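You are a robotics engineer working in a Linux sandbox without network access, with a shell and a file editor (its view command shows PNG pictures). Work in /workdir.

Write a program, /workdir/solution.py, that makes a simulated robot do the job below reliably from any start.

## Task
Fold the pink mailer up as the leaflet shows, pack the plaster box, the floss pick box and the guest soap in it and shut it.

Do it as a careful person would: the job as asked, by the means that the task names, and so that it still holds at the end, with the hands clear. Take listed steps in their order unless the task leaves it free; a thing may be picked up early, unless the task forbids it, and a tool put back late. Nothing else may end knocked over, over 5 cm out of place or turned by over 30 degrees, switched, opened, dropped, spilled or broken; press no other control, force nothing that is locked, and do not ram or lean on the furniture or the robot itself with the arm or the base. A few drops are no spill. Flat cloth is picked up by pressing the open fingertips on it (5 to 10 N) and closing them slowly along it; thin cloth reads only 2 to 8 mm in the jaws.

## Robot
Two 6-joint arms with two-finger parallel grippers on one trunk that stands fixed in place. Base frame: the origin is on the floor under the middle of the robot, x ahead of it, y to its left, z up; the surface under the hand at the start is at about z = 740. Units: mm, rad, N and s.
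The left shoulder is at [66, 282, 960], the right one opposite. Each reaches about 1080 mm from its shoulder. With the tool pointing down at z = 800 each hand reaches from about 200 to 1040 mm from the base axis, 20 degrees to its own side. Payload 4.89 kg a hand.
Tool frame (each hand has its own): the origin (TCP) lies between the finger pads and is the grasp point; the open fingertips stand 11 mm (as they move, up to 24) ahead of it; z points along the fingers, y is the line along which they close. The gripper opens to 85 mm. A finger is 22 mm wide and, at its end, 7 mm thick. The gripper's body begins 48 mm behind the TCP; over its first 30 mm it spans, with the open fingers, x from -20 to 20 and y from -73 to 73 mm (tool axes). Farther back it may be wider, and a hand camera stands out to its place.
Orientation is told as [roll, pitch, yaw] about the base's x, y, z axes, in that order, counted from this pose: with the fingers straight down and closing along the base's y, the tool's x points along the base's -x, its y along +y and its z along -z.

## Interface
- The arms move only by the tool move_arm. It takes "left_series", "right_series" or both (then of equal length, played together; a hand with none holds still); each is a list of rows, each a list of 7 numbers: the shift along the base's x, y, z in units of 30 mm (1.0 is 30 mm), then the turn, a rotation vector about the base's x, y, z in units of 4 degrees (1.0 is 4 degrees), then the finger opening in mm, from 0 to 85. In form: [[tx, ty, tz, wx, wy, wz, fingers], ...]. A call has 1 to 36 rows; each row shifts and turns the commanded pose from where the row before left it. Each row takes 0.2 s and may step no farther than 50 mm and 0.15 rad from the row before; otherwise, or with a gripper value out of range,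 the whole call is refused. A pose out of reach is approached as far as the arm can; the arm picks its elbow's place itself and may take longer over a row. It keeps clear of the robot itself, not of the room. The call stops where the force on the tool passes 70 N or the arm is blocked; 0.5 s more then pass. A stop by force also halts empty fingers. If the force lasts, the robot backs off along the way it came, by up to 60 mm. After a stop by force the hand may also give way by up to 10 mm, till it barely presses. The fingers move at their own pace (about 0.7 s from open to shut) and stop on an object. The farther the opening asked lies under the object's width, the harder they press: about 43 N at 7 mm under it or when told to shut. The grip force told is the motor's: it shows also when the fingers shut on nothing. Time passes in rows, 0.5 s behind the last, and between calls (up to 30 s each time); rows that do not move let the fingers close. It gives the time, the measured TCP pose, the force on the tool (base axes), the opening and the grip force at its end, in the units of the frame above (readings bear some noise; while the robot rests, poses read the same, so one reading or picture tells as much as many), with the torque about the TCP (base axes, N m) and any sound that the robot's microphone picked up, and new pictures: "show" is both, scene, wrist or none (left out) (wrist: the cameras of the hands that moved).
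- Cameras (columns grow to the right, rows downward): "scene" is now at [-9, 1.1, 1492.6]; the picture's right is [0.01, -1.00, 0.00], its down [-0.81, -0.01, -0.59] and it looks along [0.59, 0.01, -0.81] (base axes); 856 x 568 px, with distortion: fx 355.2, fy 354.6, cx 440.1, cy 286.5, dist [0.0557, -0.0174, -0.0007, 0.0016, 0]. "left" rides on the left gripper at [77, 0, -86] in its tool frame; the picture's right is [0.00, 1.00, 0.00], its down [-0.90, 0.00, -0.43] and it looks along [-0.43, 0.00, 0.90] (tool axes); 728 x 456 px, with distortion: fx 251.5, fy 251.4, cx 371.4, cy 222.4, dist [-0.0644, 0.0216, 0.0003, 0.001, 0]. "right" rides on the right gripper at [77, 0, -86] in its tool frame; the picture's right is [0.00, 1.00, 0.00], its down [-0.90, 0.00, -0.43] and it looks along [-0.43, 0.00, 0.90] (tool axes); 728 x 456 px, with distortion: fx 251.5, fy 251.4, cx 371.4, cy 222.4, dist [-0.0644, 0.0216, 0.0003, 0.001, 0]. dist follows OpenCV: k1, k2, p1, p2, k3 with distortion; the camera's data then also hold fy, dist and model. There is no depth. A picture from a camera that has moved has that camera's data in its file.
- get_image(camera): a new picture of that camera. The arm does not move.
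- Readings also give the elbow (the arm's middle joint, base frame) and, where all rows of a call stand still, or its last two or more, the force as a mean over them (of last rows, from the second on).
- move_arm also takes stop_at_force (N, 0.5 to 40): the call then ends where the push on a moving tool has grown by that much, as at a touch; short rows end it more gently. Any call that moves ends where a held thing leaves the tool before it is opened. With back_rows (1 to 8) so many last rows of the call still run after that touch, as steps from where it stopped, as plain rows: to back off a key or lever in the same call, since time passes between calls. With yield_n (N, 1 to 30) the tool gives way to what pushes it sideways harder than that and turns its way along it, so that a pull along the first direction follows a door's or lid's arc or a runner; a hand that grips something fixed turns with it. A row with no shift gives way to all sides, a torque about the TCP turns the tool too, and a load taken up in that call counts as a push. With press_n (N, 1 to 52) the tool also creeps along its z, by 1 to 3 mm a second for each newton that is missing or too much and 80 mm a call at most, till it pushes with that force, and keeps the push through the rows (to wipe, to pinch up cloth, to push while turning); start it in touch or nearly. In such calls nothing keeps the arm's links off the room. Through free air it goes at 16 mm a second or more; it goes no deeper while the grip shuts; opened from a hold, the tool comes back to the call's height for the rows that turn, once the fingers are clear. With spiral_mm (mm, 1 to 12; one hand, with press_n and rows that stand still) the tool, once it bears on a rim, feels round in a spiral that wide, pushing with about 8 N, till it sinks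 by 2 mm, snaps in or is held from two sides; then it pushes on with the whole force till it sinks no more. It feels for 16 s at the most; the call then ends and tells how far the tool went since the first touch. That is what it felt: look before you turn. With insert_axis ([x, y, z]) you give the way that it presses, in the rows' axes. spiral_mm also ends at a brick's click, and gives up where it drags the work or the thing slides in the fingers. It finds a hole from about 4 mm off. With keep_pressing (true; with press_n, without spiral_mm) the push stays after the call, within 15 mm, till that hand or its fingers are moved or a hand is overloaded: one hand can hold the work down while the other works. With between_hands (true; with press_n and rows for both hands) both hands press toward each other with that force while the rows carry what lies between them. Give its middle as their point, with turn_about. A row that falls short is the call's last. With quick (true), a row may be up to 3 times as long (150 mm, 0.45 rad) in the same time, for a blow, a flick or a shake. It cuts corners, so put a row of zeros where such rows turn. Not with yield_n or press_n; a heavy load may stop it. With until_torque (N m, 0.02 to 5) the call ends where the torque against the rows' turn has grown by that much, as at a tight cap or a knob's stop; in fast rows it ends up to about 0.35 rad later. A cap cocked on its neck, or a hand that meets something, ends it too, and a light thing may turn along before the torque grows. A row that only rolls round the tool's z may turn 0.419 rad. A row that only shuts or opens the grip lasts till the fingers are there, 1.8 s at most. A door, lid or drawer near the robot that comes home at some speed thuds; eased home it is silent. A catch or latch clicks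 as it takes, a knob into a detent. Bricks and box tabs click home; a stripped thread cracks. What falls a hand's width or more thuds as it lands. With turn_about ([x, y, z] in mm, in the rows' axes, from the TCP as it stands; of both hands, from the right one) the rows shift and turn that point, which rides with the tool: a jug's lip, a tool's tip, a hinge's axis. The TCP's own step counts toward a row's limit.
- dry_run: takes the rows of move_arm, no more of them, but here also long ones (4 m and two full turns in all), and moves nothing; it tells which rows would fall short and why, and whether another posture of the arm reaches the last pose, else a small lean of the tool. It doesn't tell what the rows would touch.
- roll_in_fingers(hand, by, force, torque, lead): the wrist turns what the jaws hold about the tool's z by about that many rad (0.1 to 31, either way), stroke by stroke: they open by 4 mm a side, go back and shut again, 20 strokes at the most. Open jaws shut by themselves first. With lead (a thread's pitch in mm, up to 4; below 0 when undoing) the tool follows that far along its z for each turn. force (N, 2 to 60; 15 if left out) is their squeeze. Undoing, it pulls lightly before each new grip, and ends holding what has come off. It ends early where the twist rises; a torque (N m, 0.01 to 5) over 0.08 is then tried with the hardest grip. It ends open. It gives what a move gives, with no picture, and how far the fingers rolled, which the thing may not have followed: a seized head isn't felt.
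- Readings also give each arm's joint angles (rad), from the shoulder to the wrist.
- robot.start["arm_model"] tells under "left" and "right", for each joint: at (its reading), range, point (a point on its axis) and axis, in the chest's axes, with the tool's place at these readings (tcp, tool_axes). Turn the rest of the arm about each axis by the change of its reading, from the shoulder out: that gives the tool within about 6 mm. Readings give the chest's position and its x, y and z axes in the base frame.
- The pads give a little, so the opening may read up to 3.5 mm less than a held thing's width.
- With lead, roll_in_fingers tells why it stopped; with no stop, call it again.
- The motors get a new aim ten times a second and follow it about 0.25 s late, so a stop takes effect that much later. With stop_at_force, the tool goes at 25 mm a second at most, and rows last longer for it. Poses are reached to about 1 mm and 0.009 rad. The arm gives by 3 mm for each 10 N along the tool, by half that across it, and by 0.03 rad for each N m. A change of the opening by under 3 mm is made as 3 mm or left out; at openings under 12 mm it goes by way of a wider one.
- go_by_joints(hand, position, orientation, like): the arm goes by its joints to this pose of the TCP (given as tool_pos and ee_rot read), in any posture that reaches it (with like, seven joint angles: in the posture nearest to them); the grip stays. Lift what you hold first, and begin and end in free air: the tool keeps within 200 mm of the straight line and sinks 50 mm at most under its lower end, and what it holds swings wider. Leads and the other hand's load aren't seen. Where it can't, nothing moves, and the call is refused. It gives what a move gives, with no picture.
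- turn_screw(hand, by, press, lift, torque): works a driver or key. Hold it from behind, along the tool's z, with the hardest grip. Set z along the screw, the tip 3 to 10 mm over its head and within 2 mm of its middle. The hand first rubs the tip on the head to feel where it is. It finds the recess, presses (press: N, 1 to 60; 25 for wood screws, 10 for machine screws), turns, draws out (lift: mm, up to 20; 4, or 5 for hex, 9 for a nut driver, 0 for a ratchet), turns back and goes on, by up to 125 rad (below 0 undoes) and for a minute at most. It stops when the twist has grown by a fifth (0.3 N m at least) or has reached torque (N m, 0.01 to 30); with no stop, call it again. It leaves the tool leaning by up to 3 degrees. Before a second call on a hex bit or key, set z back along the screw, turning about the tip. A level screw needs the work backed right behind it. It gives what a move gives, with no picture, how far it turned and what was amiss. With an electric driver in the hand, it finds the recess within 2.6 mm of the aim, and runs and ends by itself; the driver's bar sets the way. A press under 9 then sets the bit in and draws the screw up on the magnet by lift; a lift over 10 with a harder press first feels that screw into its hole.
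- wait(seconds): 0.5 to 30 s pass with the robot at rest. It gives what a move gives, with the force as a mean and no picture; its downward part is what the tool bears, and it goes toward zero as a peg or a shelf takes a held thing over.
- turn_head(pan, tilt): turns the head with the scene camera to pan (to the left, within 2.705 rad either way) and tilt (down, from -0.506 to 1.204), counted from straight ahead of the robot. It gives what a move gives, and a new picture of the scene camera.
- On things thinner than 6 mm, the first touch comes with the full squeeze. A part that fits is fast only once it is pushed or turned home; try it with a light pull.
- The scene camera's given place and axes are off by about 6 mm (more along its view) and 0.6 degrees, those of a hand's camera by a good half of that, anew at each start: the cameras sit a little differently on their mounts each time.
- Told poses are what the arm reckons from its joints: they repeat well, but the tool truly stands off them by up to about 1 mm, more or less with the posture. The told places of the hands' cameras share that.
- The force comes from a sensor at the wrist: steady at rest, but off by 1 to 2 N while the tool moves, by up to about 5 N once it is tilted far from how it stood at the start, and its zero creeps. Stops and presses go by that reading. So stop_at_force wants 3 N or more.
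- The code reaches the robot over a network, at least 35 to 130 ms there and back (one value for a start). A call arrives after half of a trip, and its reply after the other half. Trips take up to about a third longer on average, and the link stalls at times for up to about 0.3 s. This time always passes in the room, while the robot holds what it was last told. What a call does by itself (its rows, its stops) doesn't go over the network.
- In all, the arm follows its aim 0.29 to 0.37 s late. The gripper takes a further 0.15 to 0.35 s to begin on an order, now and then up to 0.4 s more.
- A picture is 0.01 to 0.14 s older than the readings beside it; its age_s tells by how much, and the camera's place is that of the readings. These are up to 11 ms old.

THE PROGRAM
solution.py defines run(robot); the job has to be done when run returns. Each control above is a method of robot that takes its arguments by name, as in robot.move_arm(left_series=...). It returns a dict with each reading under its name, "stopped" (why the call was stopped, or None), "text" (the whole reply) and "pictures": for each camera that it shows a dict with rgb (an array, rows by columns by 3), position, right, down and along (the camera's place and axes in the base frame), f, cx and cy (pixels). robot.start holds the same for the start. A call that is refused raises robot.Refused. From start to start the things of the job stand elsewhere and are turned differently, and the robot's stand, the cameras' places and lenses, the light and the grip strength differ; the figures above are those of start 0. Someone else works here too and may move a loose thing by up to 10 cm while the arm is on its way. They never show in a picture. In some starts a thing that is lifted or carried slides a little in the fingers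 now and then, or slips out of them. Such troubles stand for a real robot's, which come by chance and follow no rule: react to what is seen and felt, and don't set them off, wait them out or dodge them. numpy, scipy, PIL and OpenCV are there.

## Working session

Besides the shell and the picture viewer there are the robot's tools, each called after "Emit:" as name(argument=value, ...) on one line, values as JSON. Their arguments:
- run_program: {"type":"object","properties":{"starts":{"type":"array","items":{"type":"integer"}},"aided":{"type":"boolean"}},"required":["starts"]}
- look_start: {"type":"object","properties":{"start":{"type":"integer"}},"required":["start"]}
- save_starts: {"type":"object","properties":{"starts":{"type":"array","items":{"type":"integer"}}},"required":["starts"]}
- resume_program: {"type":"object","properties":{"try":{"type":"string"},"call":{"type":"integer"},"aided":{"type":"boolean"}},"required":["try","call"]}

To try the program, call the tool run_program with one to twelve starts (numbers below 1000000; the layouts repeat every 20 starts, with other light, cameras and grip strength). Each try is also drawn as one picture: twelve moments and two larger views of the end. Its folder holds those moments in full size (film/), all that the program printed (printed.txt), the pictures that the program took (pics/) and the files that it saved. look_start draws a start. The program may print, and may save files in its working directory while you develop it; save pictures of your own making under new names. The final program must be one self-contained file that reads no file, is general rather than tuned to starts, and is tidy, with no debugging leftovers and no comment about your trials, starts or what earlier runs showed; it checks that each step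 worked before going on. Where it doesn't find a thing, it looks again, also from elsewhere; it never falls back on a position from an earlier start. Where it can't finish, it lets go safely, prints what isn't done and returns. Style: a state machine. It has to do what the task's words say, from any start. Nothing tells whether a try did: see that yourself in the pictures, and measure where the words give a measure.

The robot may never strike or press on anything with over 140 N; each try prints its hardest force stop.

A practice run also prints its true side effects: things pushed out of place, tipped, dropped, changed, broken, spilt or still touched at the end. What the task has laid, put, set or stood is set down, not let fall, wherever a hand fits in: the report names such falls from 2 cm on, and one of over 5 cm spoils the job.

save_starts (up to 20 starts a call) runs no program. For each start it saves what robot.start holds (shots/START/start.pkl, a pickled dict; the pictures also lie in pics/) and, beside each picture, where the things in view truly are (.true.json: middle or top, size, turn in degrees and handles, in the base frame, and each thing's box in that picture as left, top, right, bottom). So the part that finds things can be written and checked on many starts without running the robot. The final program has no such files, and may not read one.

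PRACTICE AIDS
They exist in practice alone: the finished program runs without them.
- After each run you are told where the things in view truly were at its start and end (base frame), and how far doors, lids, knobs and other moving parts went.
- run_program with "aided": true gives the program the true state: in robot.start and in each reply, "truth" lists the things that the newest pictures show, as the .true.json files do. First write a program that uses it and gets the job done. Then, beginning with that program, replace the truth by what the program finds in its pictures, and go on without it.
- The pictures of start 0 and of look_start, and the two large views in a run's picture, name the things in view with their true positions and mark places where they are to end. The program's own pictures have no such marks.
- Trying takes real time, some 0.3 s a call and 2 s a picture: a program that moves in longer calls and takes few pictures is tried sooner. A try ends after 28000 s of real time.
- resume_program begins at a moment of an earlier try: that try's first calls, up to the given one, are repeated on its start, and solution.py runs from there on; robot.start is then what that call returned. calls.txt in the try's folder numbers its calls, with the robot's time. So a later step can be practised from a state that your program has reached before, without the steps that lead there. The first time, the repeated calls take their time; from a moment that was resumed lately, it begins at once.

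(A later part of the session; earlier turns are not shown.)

```bash
cd /workdir && cat dev/build.sh && wc -l src/*.py && cat src/h_job.py
```

```text
#!/bin/bash
# build.sh [hook]
cd /workdir; cat src/*.py > solution.py; [ "$1" = hook ] && cat dev/hook.py >> solution.py; python3 -m py_compile solution.py; rm -rf __pycache__; wc -l solution.py
   65 src/a_head.py
   74 src/b_model.py
  304 src/c_sight.py
   80 src/d_room.py
  108 src/e_arms.py
   84 src/f_track.py
  138 src/g_ways.py
  633 src/h_job.py
 1486 total


# ---------------------------------------------------------------- the job

# name: colour and size, in the order of the stack
GOODS = {'plaster box': ('blue', vec(90, 50, 17)), 'floss pick box': ('green', vec(85, 48, 17)),
         'guest soap': ('yellow', vec(75, 46, 18))}
TRAY_FLOOR, GRASP_HEIGHT, CARRY_HEIGHT, PACKING_LEAN = 4, 4, 44, -7
LOOKOUTS = ((560, -230, 260), (640, -430, 260), (480, -60, 260), (420, -330, 260), (680, -100, 300))
PINNED = 'pinned'
MOST_TRIES = 6


class Job:
    """The steps of the job. Each gives whether it was seen or felt to have worked."""

    def __init__(self, robot):
        self.robot, self.arms = robot, Arms(robot)
        self.mailer = Mailer(self.arms)
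        self.overview = self.room = self.carried = None
        self.holding, self.goods, self.packed = {}, {}, []
        self.attempt = 0

    # -------- moving and holding

    def go(self, hand, *way, restarts=1, **options):
        poses = [self.mailer.pose(*part) if isinstance(part, Place) else part for part in way]
        return self.arms.move({hand: poses}, restarts, **options)

    def by(self, hand, shift, step=48):
        """The hand's present aim, shifted along the mailer's axes."""
        return Pose(self.arms.aim[hand].position + self.mailer.axes() @ shift, step=step)

    def withdraw(self, hand, *way):
        """Go to a place in the open, and make sure there that the aim is where the hand is."""
        self.go(hand, *way)
        self.arms.trail[hand] = []
        if np.linalg.norm(self.arms.measured(hand).position - self.arms.aim[hand].position) > 2.5:
            self.arms.sync(hand)

    def release(self, hand):
        if self.holding.get(hand) == PINNED:
            del self.holding[hand]
            aim = self.arms.aim[hand]
            self.withdraw(hand, self.by(hand, 25 * Z), Pose(aim.position + 25 * Z - 150 * aim.axes[:, 2]))
            self.arms.sync(hand)
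        elif hand in self.holding:
            way = HOLDS[self.holding.pop(hand)].way
            loosen = [Pose(opening=way[0].opening), STAY, STAY] if way[0].opening > way[-1].opening else []
            self.withdraw(hand, *loosen, self.by(hand, Z * (120 - self.mailer.local(self.arms.tip(hand))[2])))
            self.arms.sync(hand)
            self.withdraw(hand, *[place for place in way[::-1] if place.tip[2] > 100])

    def retire(self, hand):
        """Let go of the mailer and go to the hand's place of rest."""
        self.release(hand)
        if np.linalg.norm(self.mailer.pose(*rest(hand)).position - self.arms.aim[hand].position) > 25:
            self.withdraw(hand, rest(hand))

    def hold(self, name):
        """See to it that the mailer is held down in this way."""
        hand, force, way, leeway = HOLDS[name]
        for _ in range(4):
            astray = np.linalg.norm((self.mailer.local(self.arms.tip(hand)) - way[-1].tip)[:2])
            if self.holding.get(hand) == name and astray < leeway:
                if hand in self.arms.pressing or not self.arms.press(hand, force):
                    return
            else:
                self.release(hand)
                self.go(hand, *way)
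                self.holding[hand], self.arms.trail[hand] = name, []
                self.arms.press(hand, force)
                self.look({'front': 90} if name == 'front' else ())
        raise Trouble('the mailer cannot be held down')

    def on_card(self, hand, spot, height=0, back=0):
        """The pose with the shut fingers at this height above a spot of flat card, and drawn back from there."""
        tip = self.mailer.point(vec(*spot[:2], height))
        axes = within_reach(hand, tip, [attitude(0, lean, 35 * SIDE[hand]) for lean in range(26)])
        return Pose(tip + Z * half_finger(axes, Z) - axes[:, 2] * (tip_ahead(0) + back), axes, 0)

    def pin(self):
        """See to it that each hand presses lightly on its side wall, which lies flat."""
        spots = {hand: vec(0, 150 * side) for hand, side in SIDE.items()}
        for _ in range(4):
            if all(self.holding.get(hand) == PINNED and
                   (np.abs(self.mailer.local(self.arms.tip(hand))[:2] - spots[hand]) < (40, 28)).all() for hand in HANDS):
                return
            for hand in HANDS:
                self.release(hand)
            self.arms.move({hand: [self.on_card(hand, spots[hand], *step) for step in ((28, 150), (28, 0), (8, 0))]
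                            for hand in HANDS})
            self.holding = dict.fromkeys(HANDS, PINNED)
            self.arms.move(dict.fromkeys(HANDS, [STAY] * 5), press_n=10, insert_axis=[0, 0, -1])
            self.look()
        raise Trouble('the mailer cannot be held down')

    def look(self, expected=()):
        """Look at the mailer; if it doesn't show well, look again with the free hands elsewhere."""
        if not self.mailer.look(expected):
            for hand in HANDS:
                if hand not in self.holding and not (hand == RIGHT and self.carried):
                    self.withdraw(hand, shifted(rest(hand), -40, 40 * SIDE[hand], 70))
            if not self.mailer.look({name: self.mailer[name] for name in PANELS if name in self.mailer.loose}):
                raise Trouble('the mailer is not to be seen')

    # -------- finding the blank and making room

    def find_blank(self):
        if self.overview:
            self.arms.move({hand: [Pose(vec(560, 480 * side, 1060), DOWN)] for hand, side in SIDE.items()})
            self.arms.call('turn_head', pan=(0.1, 0.4, -0.3)[self.attempt % 3], tilt=0.95)
            self.overview = self.mailer.picture('scene')
        else:
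            self.overview = Picture('scene', self.robot.start['pictures']['scene'], self.mailer.mount)
            self.overview.learn_table(self.mailer.point(np.zeros(3)))
        state, match = TopView(self.overview, TABLE_GUESS).find_blank()
        if match < 0.6:
            return False
        self.mailer.state = state
        return True

    def measure_blank(self):
        """Look at the blank from several sides and feel its height. That also calibrates the cameras."""
        mailer, pictures = self.mailer, [self.overview]
        centre = vec(max(mailer['x'], 460), np.clip(mailer['y'], 50, 300), mailer['z'])
        for yaw, lean, height in ((75, 15, 210), (-75, 15, 190), (0, 0, 260)):
            self.arms.move({hand: [Pose(centre + (0, 175 * side, height), attitude(yaw * side, 0, lean * side), 0)]
                            for hand, side in SIDE.items()})
            pictures += [mailer.picture(hand) for hand in HANDS]
        doubt = {'x': 15, 'y': 15, 'yaw': 4}
        mailer.state = fit_mailer(pictures, mailer.state, {**doubt, 'z': 8}, (25, 16, 9, 4, 2.5), True)
        votes = [picture.votes(panel_frames(mailer.state)) for picture in pictures]
        if any(wrong > 0.3 * right + 10 for right, wrong in votes) or sum(votes)[0] < 500:
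            mailer.mount.update({camera: np.zeros(6) for camera in CAMERAS})
            return False
        surveyed = mailer.state
        self.pin()
        height = np.mean([self.arms.tip(hand)[2] - half_finger(self.arms.aim[hand].axes, Z) for hand in HANDS])
        surveyed = fit_mailer(pictures, {**surveyed, 'z': height}, doubt, (4, 2.5), True)
        mailer.state['z'] = height
        self.room = Room(TopView(self.overview, height), surveyed)
        self.goods = {name: self.spot(self.overview, name) for name in GOODS}
        return True

    def suits(self, need, slack=0):
        here = vec(self.mailer['x'], self.mailer['y'])
        return abs(wrapped(self.mailer['yaw'])) < 4 + slack / 3 and self.room.margin(need, here[None])[0] > -slack

    def slide(self, site, force):
        """Slide the mailer to the site: with a hand on each flat side wall, or by the left one if it stands."""
        mailer, standing = self.mailer, self.mailer['left wall'] == 90
        if standing:
            self.hold('left wall')
            self.retire(RIGHT)
        else:
            self.pin()
        start = vec(mailer['x'], mailer['y'], wrapped(mailer['yaw']))
        spots = {hand: mailer.local(self.arms.tip(hand)) for hand in self.holding}
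        ways = {hand: [] for hand in spots}
        for goal in self.room.route(mailer.state, site):
            count = int(max(np.linalg.norm((goal - start)[:2]) / 12, abs(goal - start)[2] / 2.5)) + 1
            for x, y, yaw in np.linspace(start, goal, count + 1)[1:]:
                mailer.state.update(x=x, y=y, yaw=yaw)
                for hand, way in ways.items():
                    way.append(mailer.pose(*HOLDS['left wall'].way[-1]) if standing else self.on_card(hand, spots[hand]))
            start = goal
        self.arms.move(ways, press_n=force, insert_axis=[0, 0, -1])
        self.look()

    def make_room(self, *needs, slack=0):
        """Slide the mailer to where the first of these needs is met, unless it is met already."""
        mailer = self.mailer
        if not self.suits(needs[0], slack):
            site = self.room.best_site(needs)
            for force in range(12, 27, 2):
                self.slide(site, force)
                astray = np.linalg.norm(site - (mailer['x'], mailer['y']))
                if self.suits(needs[0], -3) or (astray < 8 + slack and abs(wrapped(mailer['yaw'])) < 4):
                    break
            else:
                raise Trouble('the mailer does not slide')
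        for hand in HANDS:
            if self.holding.get(hand) == PINNED:
                self.release(hand)

    # -------- raising the front and the back

    def lift(self, hand, hinge, out, length, push, to):
        """Push on the free edge of a flat panel and carry it up by friction. It gives whether it came along."""
        arms, outward = self.arms, self.mailer.axes() @ out
        start = hinge + out * (length + half_finger(DOWN, out) + 6)
        self.go(hand, *(Place(start + Z * height, DOWN) for height in (110, 14, 4)))
        self.go(hand, self.by(hand, -9 * Z, 0.7), stop_at_force=4)
        ground, bias = arms.aim[hand].position[2], arms.force(hand) @ outward
        self.go(hand, self.by(hand, 0.7 * Z), STAY, self.by(hand, 0.7 * Z - 4 * out, 4),
                self.by(hand, 0.5 * Z - 8.5 * out, 1.5), STAY, STAY, restarts=0)
        for _ in range(6):
            force, rise = arms.force(hand) @ outward - bias, arms.measured(hand).position[2] - ground
            if force > push - 2 or rise > 2.2:
                break
            advance = 3.5 if force < 2.5 else min((push - force) / 2.3, 4)
            sink = (rise - 0.5) * (1 + min(advance * 2.3 / max(force, 3), 1)) if rise > 0.9 else 0
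            self.go(hand, self.by(hand, -advance * out - sink * Z, 2), STAY, STAY, restarts=0)
        preload = (arms.measured(hand).position - arms.aim[hand].position) @ outward
        pivot = arms.aim[hand].position + outward * (preload - length)
        angles = np.arange(3, to + 1, 4)
        radii = length - np.interp(angles, [24, 50], [preload, min(preload, 3.5)])
        self.go(hand, *(Pose(pivot + (outward * cos(angle) + Z * sin(angle)) * radius)
                        for angle, radius in zip(angles, radii)), STAY, restarts=0)
        carried = arms.force(hand) @ outward - bias > 1.8
        self.go(hand, self.by(hand, 8 * out, 3), self.by(hand, 40 * out), Place(start + Z * 120, DOWN))
        return carried

    def lift_flap(self):
        if self.mailer['flap'] < 15:
            self.make_room('flap', 'front', 'fold', slack=4 * self.attempt)
            self.hold('floor')
            carried = self.lift(LEFT, vec(258, -35, 0), X, 71, min(13 + 2 * self.attempt, 19), 60)
            self.withdraw(LEFT, Place(vec(150, 200, 150), attitude(0, 0, 25)))
            self.look({'flap': 27 if carried else 0})
        return self.mailer['flap'] >= 15

    def lift_front(self, only_if_handy=False):
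        if self.mailer['front'] < 12:
            if only_if_handy and not self.suits('front'):
                return True
            self.make_room('front', 'fold', slack=4 * self.attempt)
            self.hold('floor')
            self.go(LEFT, Place(vec(-60, 170, 130), DOWN))
            carried = self.lift(LEFT, vec(-61.5, -35, 0), -X, 77.5, min(19.5 + self.attempt, 22), 52)
            self.withdraw(LEFT, Place(vec(-60, 170, 130), DOWN), rest(LEFT))
            self.look({'front': 20 if carried else 0})
        return self.mailer['front'] >= 12

    def raise_back(self):
        """Take the flap from below and swing the back, the lid and the flap up as one."""
        def behind(angle):
            return behind_panel(vec(61.5, -60, MID_CARD), X, np.interp(angle, [7, 30], [257, 260]), DOWN, angle,
                                np.interp(angle, [7, 30, 150], [26, 30, 18]))

        if self.mailer['back'] < 35:
            self.make_room('flap', 'front', 'fold', slack=12)
            self.hold('flat wall')
            self.go(LEFT, *(Place(vec(*tip), DOWN) for tip in ((346, -60, 120), (346, -60, 40), (345, -60, 6))),
                    *map(behind, (7, 9, 12, 16, 21, 27, *range(34, 131, 8), 136)), STAY)
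            self.withdraw(LEFT, *map(behind, range(126, 65, -11)), Place(vec(230, 0, 260), DOWN),
                          Place(vec(210, 230, 230), DOWN), rest(LEFT))
            self.look({'back': 52, 'flap': self.mailer['flap']})
            self.mailer.loose.add('lid')
        return self.mailer['back'] >= 35

    def fold_back(self):
        """Fold the back so far over that it springs back to upright."""
        def behind(angle):
            axes = attitude(-90, np.interp(angle, [70, 130], [45, 20]))
            return behind_panel(vec(61.5, 0, MID_CARD), X, 62, axes, angle, 0, step=20)

        if self.mailer['back'] < 82:
            self.make_room('fold', slack=4 * self.attempt)
            self.hold('flat wall')
            if self.mailer['back'] < 30:
                return False
            beyond = self.mailer.rim('lid', 'flap')[:, 0].max() + 40
            self.go(LEFT, Place(vec(beyond - 30, 230, 220), attitude(-45, 10)), Place(vec(beyond, 130, 215), attitude(-65, 12)),
                    Place(vec(beyond, 0, 200), attitude(-90, 15)), Place(vec(beyond - 36, 0, 110), attitude(-90, 40)),
                    *map(behind, np.linspace(min(45, self.mailer['back'] - 6), 135, 10)),
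                    *map(behind, np.linspace(141, min(158 + 3 * self.attempt, 166), 6)), STAY)
            self.arms.call('wait', seconds=7 + 2 * self.attempt)
            self.withdraw(LEFT, *map(behind, (150, 142, 125, 105, 85, 70)), Place(vec(170, 90, 130), attitude(-90, 30)),
                          Place(vec(130, 230, 170), attitude(-60, 10)), rest(LEFT))
< truncated lines 285-359 >
...           axes = attitude(0, 0, side * np.interp(angle, [9, 69], [35, 0]))
            return behind_panel(vec(-18, 98.5 * side, MID_CARD), side * Y, 156, axes, angle,
                                np.interp(angle, [9, 16, 60, 88], [15, 24, 26, 38]), np.interp(angle, [50, 82], [0, 50]))

        def rolling(angle):
            return round_crease(ridge, -Z, -side * Y, DOWN, np.interp(angle, [70, 180], [38, 62]), angle, 4.5, 0, 80)

        if self.mailer[hand + ' wall'] > 25:
            raise Trouble(f'the {hand} wall stands half raised')
        self.hold_for_side(hand)
        self.arms.clicks = 0
        self.go(hand, Place(vec(0, 280 * side, 110), DOWN), Place(vec(-9, 285 * side, 45), attitude(0, 0, 20 * side)),
                Place(vec(-18, 278 * side, 8), attitude(0, 0, 35 * side)),
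                *map(behind, (9, 12, 16, 21, 27, *range(34, 83, 8), 88)), *map(rolling, range(15, 91, 12)))
        for _ in range(3):
            self.go(hand, *(pose for angle in range(96, 170, 8) for pose in (rolling(angle), STAY)),
                    Place(ridge - 61 * Z, DOWN, 14), *[Place(ridge - 61 * Z, DOWN)] * 4)
            if 6.5 < self.arms.measured(hand).opening < 13:
                self.holding[hand], self.arms.trail[hand] = hand + ' wall', []
                self.mailer.fasten({hand + ' wall': 90, hand + ' ridge': 90, hand + ' lining': 90,
                                    hand + ' back ear': 90, hand + ' front ear': 90})
                return True
            self.go(hand, Pose(opening=60), STAY, STAY)
        self.withdraw(hand, self.by(hand, 170 * Z), rest(hand))
        self.look({hand + ' wall': 10, hand + ' lining': 30})
        return False

    def press_ridge(self, hand, opening):
        """Ease the pinch on a side wall to this opening, and press on its ridge with the palm."""
        arms = self.arms
        self.go(hand, Pose(np.r_[arms.measured(hand).position[:2], arms.aim[hand].position[2]], opening=opening), *[STAY] * 4)
        for _ in range(5):
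            if not arms.press(hand, 52, 4):
                arms.call('wait', seconds=2)
                break

    def lock_wall(self, hand):
        """Guide the tabs into the floor's slots until they click, then push them home with the fingers loose."""
        if self.attempt:
            self.go(hand, Pose(opening=40), STAY, STAY, self.by(hand, 25 * Z))
            self.arms.sync(hand)
            self.look()
            self.go(hand, *[HOLDS[hand + ' wall'].way[-1]] * 4)
        self.press_ridge(hand, (9.2, 9, 9.6)[self.attempt % 3])
        if self.arms.clicks < (TABS if self.attempt < 2 else 1):
            return False
        self.press_ridge(hand, 16)
        self.release(hand)
        self.mailer.state['front'] = 90
        self.look()
        return True

    # -------- packing

    def spot(self, picture, name, guess=None):
        """A good's foot and yaw, or None. It is sought where it was, and then in the whole picture."""
        colour, size = GOODS[name]
        height = self.mailer['z'] + TRAY_FLOOR
        for thorough in ([False] if guess else []) + [True]:
            middle = TopView(picture, height + size[2]).find_patch(colour) if thorough else guess[0][:2]
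            if middle is not None:
                foot, yaw, match = fit_block(picture, size, vec(*middle, height), 20)
                if match > 0.7:
                    return foot, yaw
        return None

    def search_good(self, name):
        """Look for a good from one place after another."""
        for x, y, height in LOOKOUTS:
            below = vec(x, y, self.mailer['z'])
            self.withdraw(RIGHT, self.by(RIGHT, Z * max(below[2] + 200 - self.arms.tip(RIGHT)[2], 0)),
                          Pose(below + Z * height, DOWN))
            for camera in (RIGHT, 'scene'):
                found = self.spot(self.mailer.picture(camera, below), name)
                if found:
                    return found
        return None

    def lies_free(self, name):
        """Whether a good has been found, and so far from the box that the open hand fits round it."""
        return self.goods[name] and (np.abs(self.mailer.local(self.goods[name][0])[:2]) > (130, 195)).any()

    def draw_box_aside(self):
        """Slide the box to the left, away from a good that lies against it or is hidden by it."""
        self.slide(vec(self.mailer['x'], min(self.mailer['y'] + 100, 440)), 14)
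        self.retire(LEFT)

    def grasp(self, name, height, opening):
        """The pose above a good's foot. It leans out as far as a place near the arm's own axis asks."""
        foot, yaw = self.goods[name]
        present = np.degrees(np.arctan2(*-self.arms.aim[RIGHT].axes[1::-1, 0]))
        middle = np.clip(present, -15, 30)
        yaw = middle + wrapped(yaw - middle, 180)
        axes = within_reach(RIGHT, foot, [turn(Z, yaw) @ attitude(0, lean) for lean in range(PACKING_LEAN, 19)])
        return Pose(foot + Z * height - axes[:, 2] * tip_ahead(GOODS[name][1][1]), axes, opening)

    def pick(self, name):
        if name in self.packed:
            return True
        arms, width = self.arms, GOODS[name][1][1]
        self.release(RIGHT)
        self.retire(LEFT)
        self.goods[name] = self.goods[name] or self.search_good(name)
        if not self.lies_free(name):
            self.draw_box_aside()
            self.goods[name] = None
            return False
        for height in (120, 38, 38, 38):
            self.withdraw(RIGHT, self.grasp(name, height, width + 18))
            before = self.goods[name]
            self.goods[name] = now = self.spot(self.mailer.picture(RIGHT, before[0]), name, before)
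            if not now:
                return False
            if height < 100 and np.linalg.norm(now[0] - before[0]) < 6 and abs(wrapped(now[1] - before[1], 180)) < 6:
                break
        down = self.grasp(name, GRASP_HEIGHT, width + 18)
        if not self.go(RIGHT, self.grasp(name, 28, width + 18), down._replace(step=5), stop_at_force=6):
            squeeze = min(3 + 0.5 * self.attempt, 4.5)
            self.go(RIGHT, *(Pose(opening=width - squeeze + 3.3 * left) for left in (3, 2, 1, 0)), STAY)
            if self.gripping() and not self.go(RIGHT, self.by(RIGHT, CARRY_HEIGHT * Z, 15), restarts=0) and self.gripping():
                self.carried = name
                return True
        self.withdraw(RIGHT, Pose(opening=width + 18), STAY, self.by(RIGHT, 80 * Z))
        return False

    def gripping(self):
        return self.arms.reading['right_finger_force'] > 2.8

    def shows_in_box(self, name):
        """Whether the right hand, above the box, sees this good's colour in it."""
        picture = self.mailer.picture(RIGHT)
        rim = np.array([self.mailer.point(vec(u, v, 60)) for u in range(-55, 56, 3) for v in range(-85, 86, 3)])
        return 9 * sample(picture.coloured(GOODS[name][0]), picture.project(rim)).sum() > 300

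    def place(self, name):
        """Carry a good over the right wall and set it down on the stack."""
        if name in self.packed:
            return True
        size, axes = GOODS[name][1], attitude(0, PACKING_LEAN)
        tilt = np.degrees(np.arcsin(self.arms.aim[RIGHT].axes[2, 0])) - PACKING_LEAN
        height = CARD + sum(GOODS[other][1][2] for other in self.packed) + GRASP_HEIGHT + size[0] / 2 * abs(sin(tilt))

        def at(u, v, w, step=35):
            return self.mailer.pose(vec(u, v, w), axes, size[1], step=step)._replace(opening=None)

        def carry(*way, **options):
            return not self.go(RIGHT, *way, restarts=0, **options) and self.gripping()

        if carry(at(-10, -250, TRAY_FLOOR + GRASP_HEIGHT + CARRY_HEIGHT)):
            self.look()
            if carry(at(-10, -200, 105), at(-8, 0, 105), STAY) and carry(at(3, 0, height + 22, 5), stop_at_force=7):
                carry(at(3, 0, height + 7, 4), at(3, 0, 0, 1.2), stop_at_force=4)
        self.carried = self.goods[name] = None
        _, v, w = self.mailer.local(self.arms.tip(RIGHT))
        self.withdraw(RIGHT, Pose(opening=size[1] + 14), STAY, self.by(RIGHT, vec(-10, 0, 125 - w), 30))
        if v > -200:
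            self.go(RIGHT, at(-10, 0, 125))
            if self.shows_in_box(name):
                self.packed.append(name)
            self.withdraw(RIGHT, at(-20, -200, 150, 48))
        return name in self.packed

    # -------- shutting

    def hold_ridge(self, hand):
        self.hold(hand + ' ridge')
        self.release(LEFT if hand == RIGHT else RIGHT)

    def fold_flap(self):
        if self.mailer['flap'] < 40:
            self.make_room('fold', slack=30)
        self.hold_ridge(LEFT)
        start, beyond = max(self.mailer['flap'], 30), min(132 + 5 * self.attempt, 145)
        self.go(RIGHT, Place(vec(-40, -170, 200), DOWN, 45), Place(vec(-30, -140, 300), attitude(-40), 45),
                over_flap(start, 50, 60), over_flap(start, 50, 2), over_flap(start), STAY, STAY,
                *map(over_flap, np.arange(start + 8, 95, 8)), *map(over_flap, np.linspace(102, beyond, 5)), STAY)
        self.withdraw(RIGHT, *map(over_flap, (110, 90, 70)), over_flap(60, 14, 40),
                      Place(vec(0, -160, 290), attitude(-90, 0, -15), 60), beside_lid(RIGHT))
        self.look({'flap': 70})
        return self.mailer['flap'] >= 52

    def fold_wing(self, hand):
        side, name = SIDE[hand], hand + ' wing'

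        def folding(angle, radius=48):
            crease = vec(61.5, 87 * side, 122)
            return round_crease(crease, -side * Y, -X, attitude(90 * side, 0, 72 * side), radius, angle, MID_CARD, 8, 60)

        self.hold_ridge(LEFT if hand == RIGHT else RIGHT)
        self.go(hand, beside_lid(hand), shifted(folding(-25, 50), 0, 60 * side, 15), folding(-25, 50),
                *map(folding, range(-12, 80, 13)), *map(folding, np.linspace(92, 174, 7)), *[STAY] * (1 + 10 * self.attempt))
        self.withdraw(hand, folding(140), folding(115, 45), folding(95, 42), shifted(folding(95, 42), 0, 85 * side, 30),
                      beside_lid(hand))
        self.look({name: 90})
        return self.mailer[name] >= 75

    def shut_lid(self):
        """Swing the lid down with the flap held in, so that it passes inside the front, and press it home."""
        self.hold_ridge(RIGHT)
        lid, tucked = np.clip(self.mailer['lid'], 0, 45), 114 + 2 * self.attempt
        flap = np.clip(self.mailer['flap'] - 8, 45, 80)
        self.go(LEFT, beside_lid(LEFT), Place(vec(0, 165, 300), attitude(90), 60), astride_lid(lid, flap, 52, 50),
                *(astride_lid(lid, angle, np.interp(angle, [70, 110], [52, 47])) for angle in np.linspace(flap, tucked, 6)),
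                STAY, *(astride_lid(angle, tucked) for angle in (*np.arange(lid + 6, 49, 6), 52, 56, 60, 63)), STAY)
        self.go(LEFT, *off_flap(astride_lid(63, tucked)), STAY, *map(on_lid, (68, 72, 77, 82, 86, 89)), STAY,
                shifted(on_lid(89), 0, 0, -8)._replace(step=2), STAY, STAY, STAY)
        self.withdraw(LEFT, self.by(LEFT, 20 * Z, 8), self.by(LEFT, 110 * Z), Place(vec(-60, 200, 190), attitude(90, 0, 25), 85))
        for hand in HANDS:
            self.retire(hand)
        self.arms.call('wait', seconds=2)
        self.look({'lid': 90, 'flap': 89})
        return self.mailer['lid'] >= 84

    def let_go(self):
        """Set down what is carried and take both hands off the mailer."""
        if self.carried:
            self.go(RIGHT, self.by(RIGHT, -110 * Z, 3), stop_at_force=4)
            self.go(RIGHT, Pose(opening=70), STAY, STAY, self.by(RIGHT, 120 * Z))
        for hand in HANDS:
            self.release(hand)


# ---------------------------------------------------------------- the state machine

# A state that works leads to the one below it; one that fails is tried again, or leads back.
State = namedtuple('State', 'step arguments back', defaults=((), None))
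STATES = {
    'find the blank': State(Job.find_blank),
    'measure the blank': State(Job.measure_blank, back='find the blank'),
    'lift the flap': State(Job.lift_flap),
    'lift the front if it lies handy': State(Job.lift_front, (True,)),
    'raise the back': State(Job.raise_back, back='lift the flap'),
    'lift the front': State(Job.lift_front),
    'fold the back up': State(Job.fold_back, back='raise the back'),
    'fold the front up': State(Job.fold_front, back='lift the front'),
    'fold the left back ear in': State(Job.fold_ear, (LEFT, 'back')),
    'square the back': State(Job.square_back),
    'fold the left front ear in': State(Job.fold_ear, (LEFT, 'front')),
    'lift the left lining': State(Job.lift_lining, (LEFT,)),
    'roll the left wall': State(Job.roll_wall, (LEFT,), 'lift the left lining'),
    'lock the left wall': State(Job.lock_wall, (LEFT,)),
    'fold the right back ear in': State(Job.fold_ear, (RIGHT, 'back')),
    'fold the right front ear in': State(Job.fold_ear, (RIGHT, 'front')),
    'lift the right lining': State(Job.lift_lining, (RIGHT,)),
    'roll the right wall': State(Job.roll_wall, (RIGHT,), 'lift the right lining'),
    'lock the right wall': State(Job.lock_wall, (RIGHT,)),
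    'pick the plaster box': State(Job.pick, ('plaster box',)),
    'pack the plaster box': State(Job.place, ('plaster box',), 'pick the plaster box'),
    'pick the floss pick box': State(Job.pick, ('floss pick box',)),
    'pack the floss pick box': State(Job.place, ('floss pick box',), 'pick the floss pick box'),
    'pick the guest soap': State(Job.pick, ('guest soap',)),
    'pack the guest soap': State(Job.place, ('guest soap',), 'pick the guest soap'),
    'fold the flap': State(Job.fold_flap),
    'fold the right wing': State(Job.fold_wing, (RIGHT,)),
    'fold the left wing': State(Job.fold_wing, (LEFT,)),
    'shut the lid': State(Job.shut_lid)}


def enter(job, name):
    """Run one state. If a hand runs into something, it backs out and the state has failed."""
    try:
        return STATES[name].step(job, *STATES[name].arguments)
    except Stalled as stall:
        job.arms.back_out(stall.args)
        job.look({crease: job.mailer[crease] for crease in PANELS if crease in job.mailer.loose})
        return False


def run(robot):
    job, names, failures, index = Job(robot), list(STATES), Counter(), 0
    try:
        while index < len(names):
            name, back = names[index], STATES[names[index]].back
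            job.attempt = failures[name]
            if enter(job, name):
                index += 1
                continue
            failures[name] += 1
            if failures[name] == MOST_TRIES:
                raise Trouble(f'it failed {MOST_TRIES} times to {name}')
            index = names.index(back or name)
        print('The mailer is folded, packed and shut.')
    except (Trouble, Stalled, robot.Refused) as trouble:
        try:
            job.let_go()
        except (Stalled, robot.Refused):
            print('A hand could not be taken clear.')
        print(f'Stopped: {trouble}. Not done: {", ".join(names[index:])}.')
```

```bash
cd /workdir && cat src/d_room.py src/g_ways.py
```

```text
# ---------------------------------------------------------------- room on the table

# What each part of the work needs, with the mailer square to the robot: the corners of the area in
# which the arms reach it, the patches (u from, u to, v from, v to) that must lie on the table, and
# those that must be clear of other things.
CROSS = [(-139, 139, -152, 152), (-62, 62, -260, 260)]
NEEDS = {
    'flap': ([(310, 100), (570, 100), (570, 340), (310, 340)], [(-62, 365, -175, 100)],
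             CROSS + [(139, 258, -155, 155), (258, 329, -83, 83), (329, 362, -75, -20)]),
    'front': ([(400, 100), (640, 100), (640, 330), (500, 330), (440, 240), (400, 200)], [(-168, 62, -85, 0)],
              CROSS + [(139, 175, -155, 155)]),
    'fold': ([(435, 180), (540, 180), (555, 240), (545, 285), (515, 325), (485, 325), (460, 260), (435, 215)],
             [(-65, 62, -295, 295)], CROSS + [(-32, 14, -296, 296), (139, 255, -60, 270)])}
HANDIEST = vec(500, 245)


def patch_points(patches):
    return np.array([(u, v) for u0, u1, v0, v1 in patches
                     for u in np.linspace(u0, u1, 2 + (u1 - u0) // 20) for v in np.linspace(v0, v1, 2 + (v1 - v0) // 20)])


class Room:
    """A map of the table: where its front edge runs and where other things stand."""

    def __init__(self, view, state):
        self.view = view
        bare = view.bare_table(state)
        x, y = np.moveaxis(np.indices(view.SHAPE), 0, -1).transpose(2, 0, 1) * view.PITCH + view.ORIGIN[:, None, None]
        columns = bare.any(0)
        first, across = x[bare.argmax(0), 0][columns], y[0, columns]
        lines = [((np.abs(first - slope * across - start) < 5).sum(), start, slope)
                 for slope in np.arange(-0.3, 0.3, 0.005) for start in (first - slope * across)[::6]]
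        _, start, slope = max(lines)
        self.inland = np.float32(x - start - slope * y)
        clear = np.uint8(bare | (self.inland < 24))
        self.clearance = view.PITCH * (cv2.distanceTransform(clear, cv2.DIST_L2, 5)
                                       - cv2.distanceTransform(1 - clear, cv2.DIST_L2, 5))

    def value(self, layer, points):
        return sample(layer, self.view.cells(points)[..., ::-1])

    def margin(self, need, centres):
        """By how much the mailer, with its middle at each of these places, has what is needed."""
        area, on_table, clear = NEEDS[need]
        reach = [cv2.pointPolygonTest(np.float32(area), tuple(centre), True) for centre in centres]
        return np.min([reach, self.value(self.inland, centres[:, None] + patch_points(on_table)).min(1),
                       self.value(self.clearance, centres[:, None] + patch_points(clear)).min(1)], 0)

    def best_site(self, needs):
        """The best place for the first need, one that also meets the next if there is any."""
        centres = np.array([(x, y) for x in range(310, 641, 5) for y in range(100, 341, 5)], float)
        margin = self.margin(needs[0], centres)
        for need in needs[1:]:
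            joint = np.minimum(margin, self.margin(need, centres))
            if joint.max() < 10:
                break
            margin = joint
        return centres[(np.minimum(margin, 22) - 0.03 * np.linalg.norm(centres - HANDIEST, axis=1)).argmax()]

    def route(self, state, site):
        """Poses (x, y, yaw) on a way that slides the mailer to the site, clear of other things."""
        rim = np.concatenate([RIMS[name][0][::3] @ axes.T + shift
                              for name, (axes, shift) in panel_frames({**state, 'x': 0, 'y': 0, 'z': 0, 'yaw': 0}).items()])
        rim = rim[rim[:, 2] < 40] @ (1, 1j, 0)
        start, goal = vec(state['x'], state['y'], wrapped(state['yaw'])), vec(*site, 0)
        best = (np.inf, None)
        for dx in range(-120, 121, 30):
            for dy in range(-120, 121, 30):
                for share in (0, 0.5, 1):
                    via = vec(*((start + goal)[:2] / 2 + (dx, dy)), share * start[2])
                    poses = np.r_[np.linspace(start, via, 9)[1:], np.linspace(via, goal, 9)[1:]]
                    points = poses[:, :2] @ (1, 1j) + np.exp(1j * np.radians(poses[:, 2])) * rim[:, None]
                    gap = self.value(self.clearance, np.stack([points.real, points.imag], -1)).min(0)
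                    gap = np.minimum(gap, self.value(self.inland, poses) - 55)
                    cost = (np.maximum(20 - gap, 0) ** 2).sum() + sum(
                        np.linalg.norm((b - a) * (1, 1, 4)) for a, b in ((start, via), (via, goal)))
                    best = min(best, (cost, [via, goal]), key=lambda entry: entry[0])
        return best[1]



# ---------------------------------------------------------------- places for the fingers

# A Place is a pose in the mailer's frame, told by the fingertips (see Mailer.pose).
Place = namedtuple('Place', 'tip axes opening offset step', defaults=(0, 0, 48))
Hold = namedtuple('Hold', 'hand force way leeway', defaults=(14,))
FINGER_WIDTH, FINGER_THICKNESS = 22, 7
MID_CARD = CARD / 2
ARM_AXIS, WRIST_LENGTH, LEAST_REACH = {LEFT: vec(60, 420), RIGHT: vec(60, -420)}, 242, 283


def within_reach(hand, tip, attitudes):
    """The first of these attitudes that keeps the wrist far enough from the arm's first axis."""
    for axes in attitudes:
        if np.linalg.norm((tip - WRIST_LENGTH * axes[:, 2])[:2] - ARM_AXIS[hand]) > LEAST_REACH:
            break
    return axes


def rest(hand):
    side = SIDE[hand]
    return Place(vec(20, 220 * side, 170), attitude(0, 0, 30 * side))


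def beside_ears(hand):
    side = SIDE[hand]
    return Place(vec(0, 225 * side, 50), attitude(90 * side, 0, 55 * side))


def beside_lid(hand):
    side = SIDE[hand]
    return Place(vec(45, 215 * side, 230), attitude(90 * side, 0, 35 * side), 60)


def shifted(place, *shift):
    return place._replace(tip=place.tip + shift, step=48)


def half_finger(axes, way):
    """How far the shut fingers reach from their middle in this direction."""
    return FINGER_WIDTH / 2 * abs(axes[:, 0] @ way) + FINGER_THICKNESS * abs(axes[:, 1] @ way)


def behind_panel(hinge, out, length, axes, angle, depth, opening=0, step=48):
    """A finger bears on the outside of a panel that stands at this angle, depth short of its end."""
    along, normal = out * cos(angle) + Z * sin(angle), out * sin(angle) - Z * cos(angle)
    up_tool = -axes[:, 2]
    tip = hinge + MID_CARD * normal + (length * along - depth * up_tool if up_tool @ normal < 0
                                       else (length - depth) * along)
    flat, edge = axes[:, 1] @ out, axes[:, 0] @ out
    if abs(flat) > abs(edge):
        return Place(tip, axes, opening, -np.sign(flat) * (opening / 2 + FINGER_THICKNESS), step)
    return Place(tip + np.sign(edge) * axes[:, 0] * FINGER_WIDTH / 2, axes, opening, 0, step)


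def round_crease(crease, inward, normal, axes, radius, angle, half_thickness, least, wide):
    """One finger folds a panel round its crease, while the other backs the panel that bears it."""
    along = -radius * cos(angle) - half_thickness * sin(angle)
    across = radius * sin(angle) - half_thickness * cos(angle) - FINGER_THICKNESS * np.clip((100 - angle) / 20, 0, 1)
    opening = max(across + half_thickness, least) + np.interp(angle, [105, 125], [12, 0])
    opening = float(np.clip(max(opening, wide) if angle < 110 else opening, 0, 85))
    tip = crease + inward * (along - FINGER_WIDTH / 2 * abs(axes[:, 0] @ inward)) + normal * across
    return Place(tip, axes, opening, np.sign(axes[:, 1] @ normal) * opening / 2)


def forward(angle):
    """The direction that is tipped from upright towards the front by this angle."""
    return vec(-sin(angle), 0, cos(angle))


def outside(angle):
    """The outer normal of the lid or the flap when it runs along forward(angle)."""
    return vec(cos(angle), 0, sin(angle))


LID_CREASE, LID_LENGTH, FLAP_LENGTH = vec(61.5, 0, 78.5), 119.5, 71


def over_flap(angle, opening=14, higher=0):
    """The right hand has the flap's free edge between its fingers, with the lid upright."""
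    lean = np.interp(angle, [30, 100], [0, 25])
    edge = LID_CREASE + (0, -30, LID_LENGTH) + FLAP_LENGTH * forward(angle) + MID_CARD * outside(angle)
    depth = (14 if angle - lean < 90 else 21) / np.tan(np.radians(angle - lean))
    return Place(edge + 5 * outside(lean) - forward(lean) * (depth - higher), attitude(-90, -lean), opening, 0, 25)


def astride_lid(lid, flap, radius=47, higher=0):
    """The left hand has one finger behind the lid and the other on the outside of the flap."""
    lean = np.interp(lid, [0, 55], [0, 20])
    axes, jaws, crease = attitude(90, -lean), outside(lean), LID_CREASE + 15 * Y
    on_flap = crease + LID_LENGTH * forward(lid) + radius * forward(lid + flap) + MID_CARD * outside(lid + flap)
    opening = (crease + MID_CARD * outside(lid) - on_flap) @ outside(lid) / (jaws @ outside(lid))
    on_flap = on_flap + jaws * FINGER_THICKNESS * max(90 - lid - flap + lean, 0) / 30
    opening = float(min(opening + np.interp(flap, [85, 105], [10, 0]), 85))
    return Place(on_flap + jaws * opening / 2 + forward(lean) * higher, axes, opening, 0, 20)


def off_flap(astride):
    """The hand opens so that its rear finger never gives way to the lid, and the flap springs free."""
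    return [Place(astride.tip - outside(20) * (3 + (opening - astride.opening) / 2), astride.axes, opening)
            for opening in np.linspace(astride.opening, 85, 5)]


def on_lid(lid):
    """The open left hand bears on the lid with its rear finger."""
    spot = LID_CREASE + 15 * Y + np.interp(lid, [63, 85], [76, 100]) * forward(lid) + MID_CARD * outside(lid)
    return Place(spot - 42.5 * outside(20), attitude(90, -20), 85, 0, 12)


def holds():
    """The ways to hold the mailer down. Each begins in the open, and the hand presses at its end."""
    def on_card(force, u, v, axes, *first):
        low = half_finger(axes, Z) + CARD
        return Hold(RIGHT, force, [Place(vec(*tip), axes) for tip in (*first, (u, v, low + 15), (u, v, low + 3))])

    on_front = Place(vec(-61.5, -60, 45), attitude(90))
    table = {
        'floor': on_card(52, 30, -45, attitude(0, 0, -30), (10, -150, 130), (30, -45, 60)),
        'flat wall': on_card(38, 0, -160, attitude(0, 0, -42), (0, -170, 120)),
        'front': Hold(RIGHT, 28, [
            Place(vec(-20, -200, 120), attitude(20, 0, -30), 50), Place(vec(-75, -160, 130), attitude(60, 0, -10), 50),
            Place(vec(-66, -60, 120), attitude(90), 50), Place(vec(-65, -60, 45), attitude(90), 50),
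            on_front._replace(opening=20), *[on_front] * 4])}
    for hand, side in SIDE.items():
        on_wall = Place(vec(-18, 95.5 * side, 17.5), attitude())
        table[hand + ' wall'] = Hold(hand, 25, [
            Place(vec(-30, 190 * side, 150), attitude(0, 0, 15 * side), 45), Place(vec(-25, 100 * side, 120), attitude(), 45),
            on_wall._replace(opening=45), *[on_wall] * 4])
        axes = attitude(-90 * side, 0, 20 * side)
        on_ridge = Place(vec(-18, 100 * side, 80) + 3.5 * axes[:, 0], axes, 56)
        table[hand + ' ridge'] = Hold(hand, 32, [
            Place(vec(-30, 220 * side, 150), attitude(0, 0, 30 * side), 56), shifted(on_ridge, 0, 45 * side, 50),
            shifted(on_ridge, 0, 0, 18), shifted(on_ridge, 0, 0, 5)], 6)
    return table


HOLDS = holds()
```

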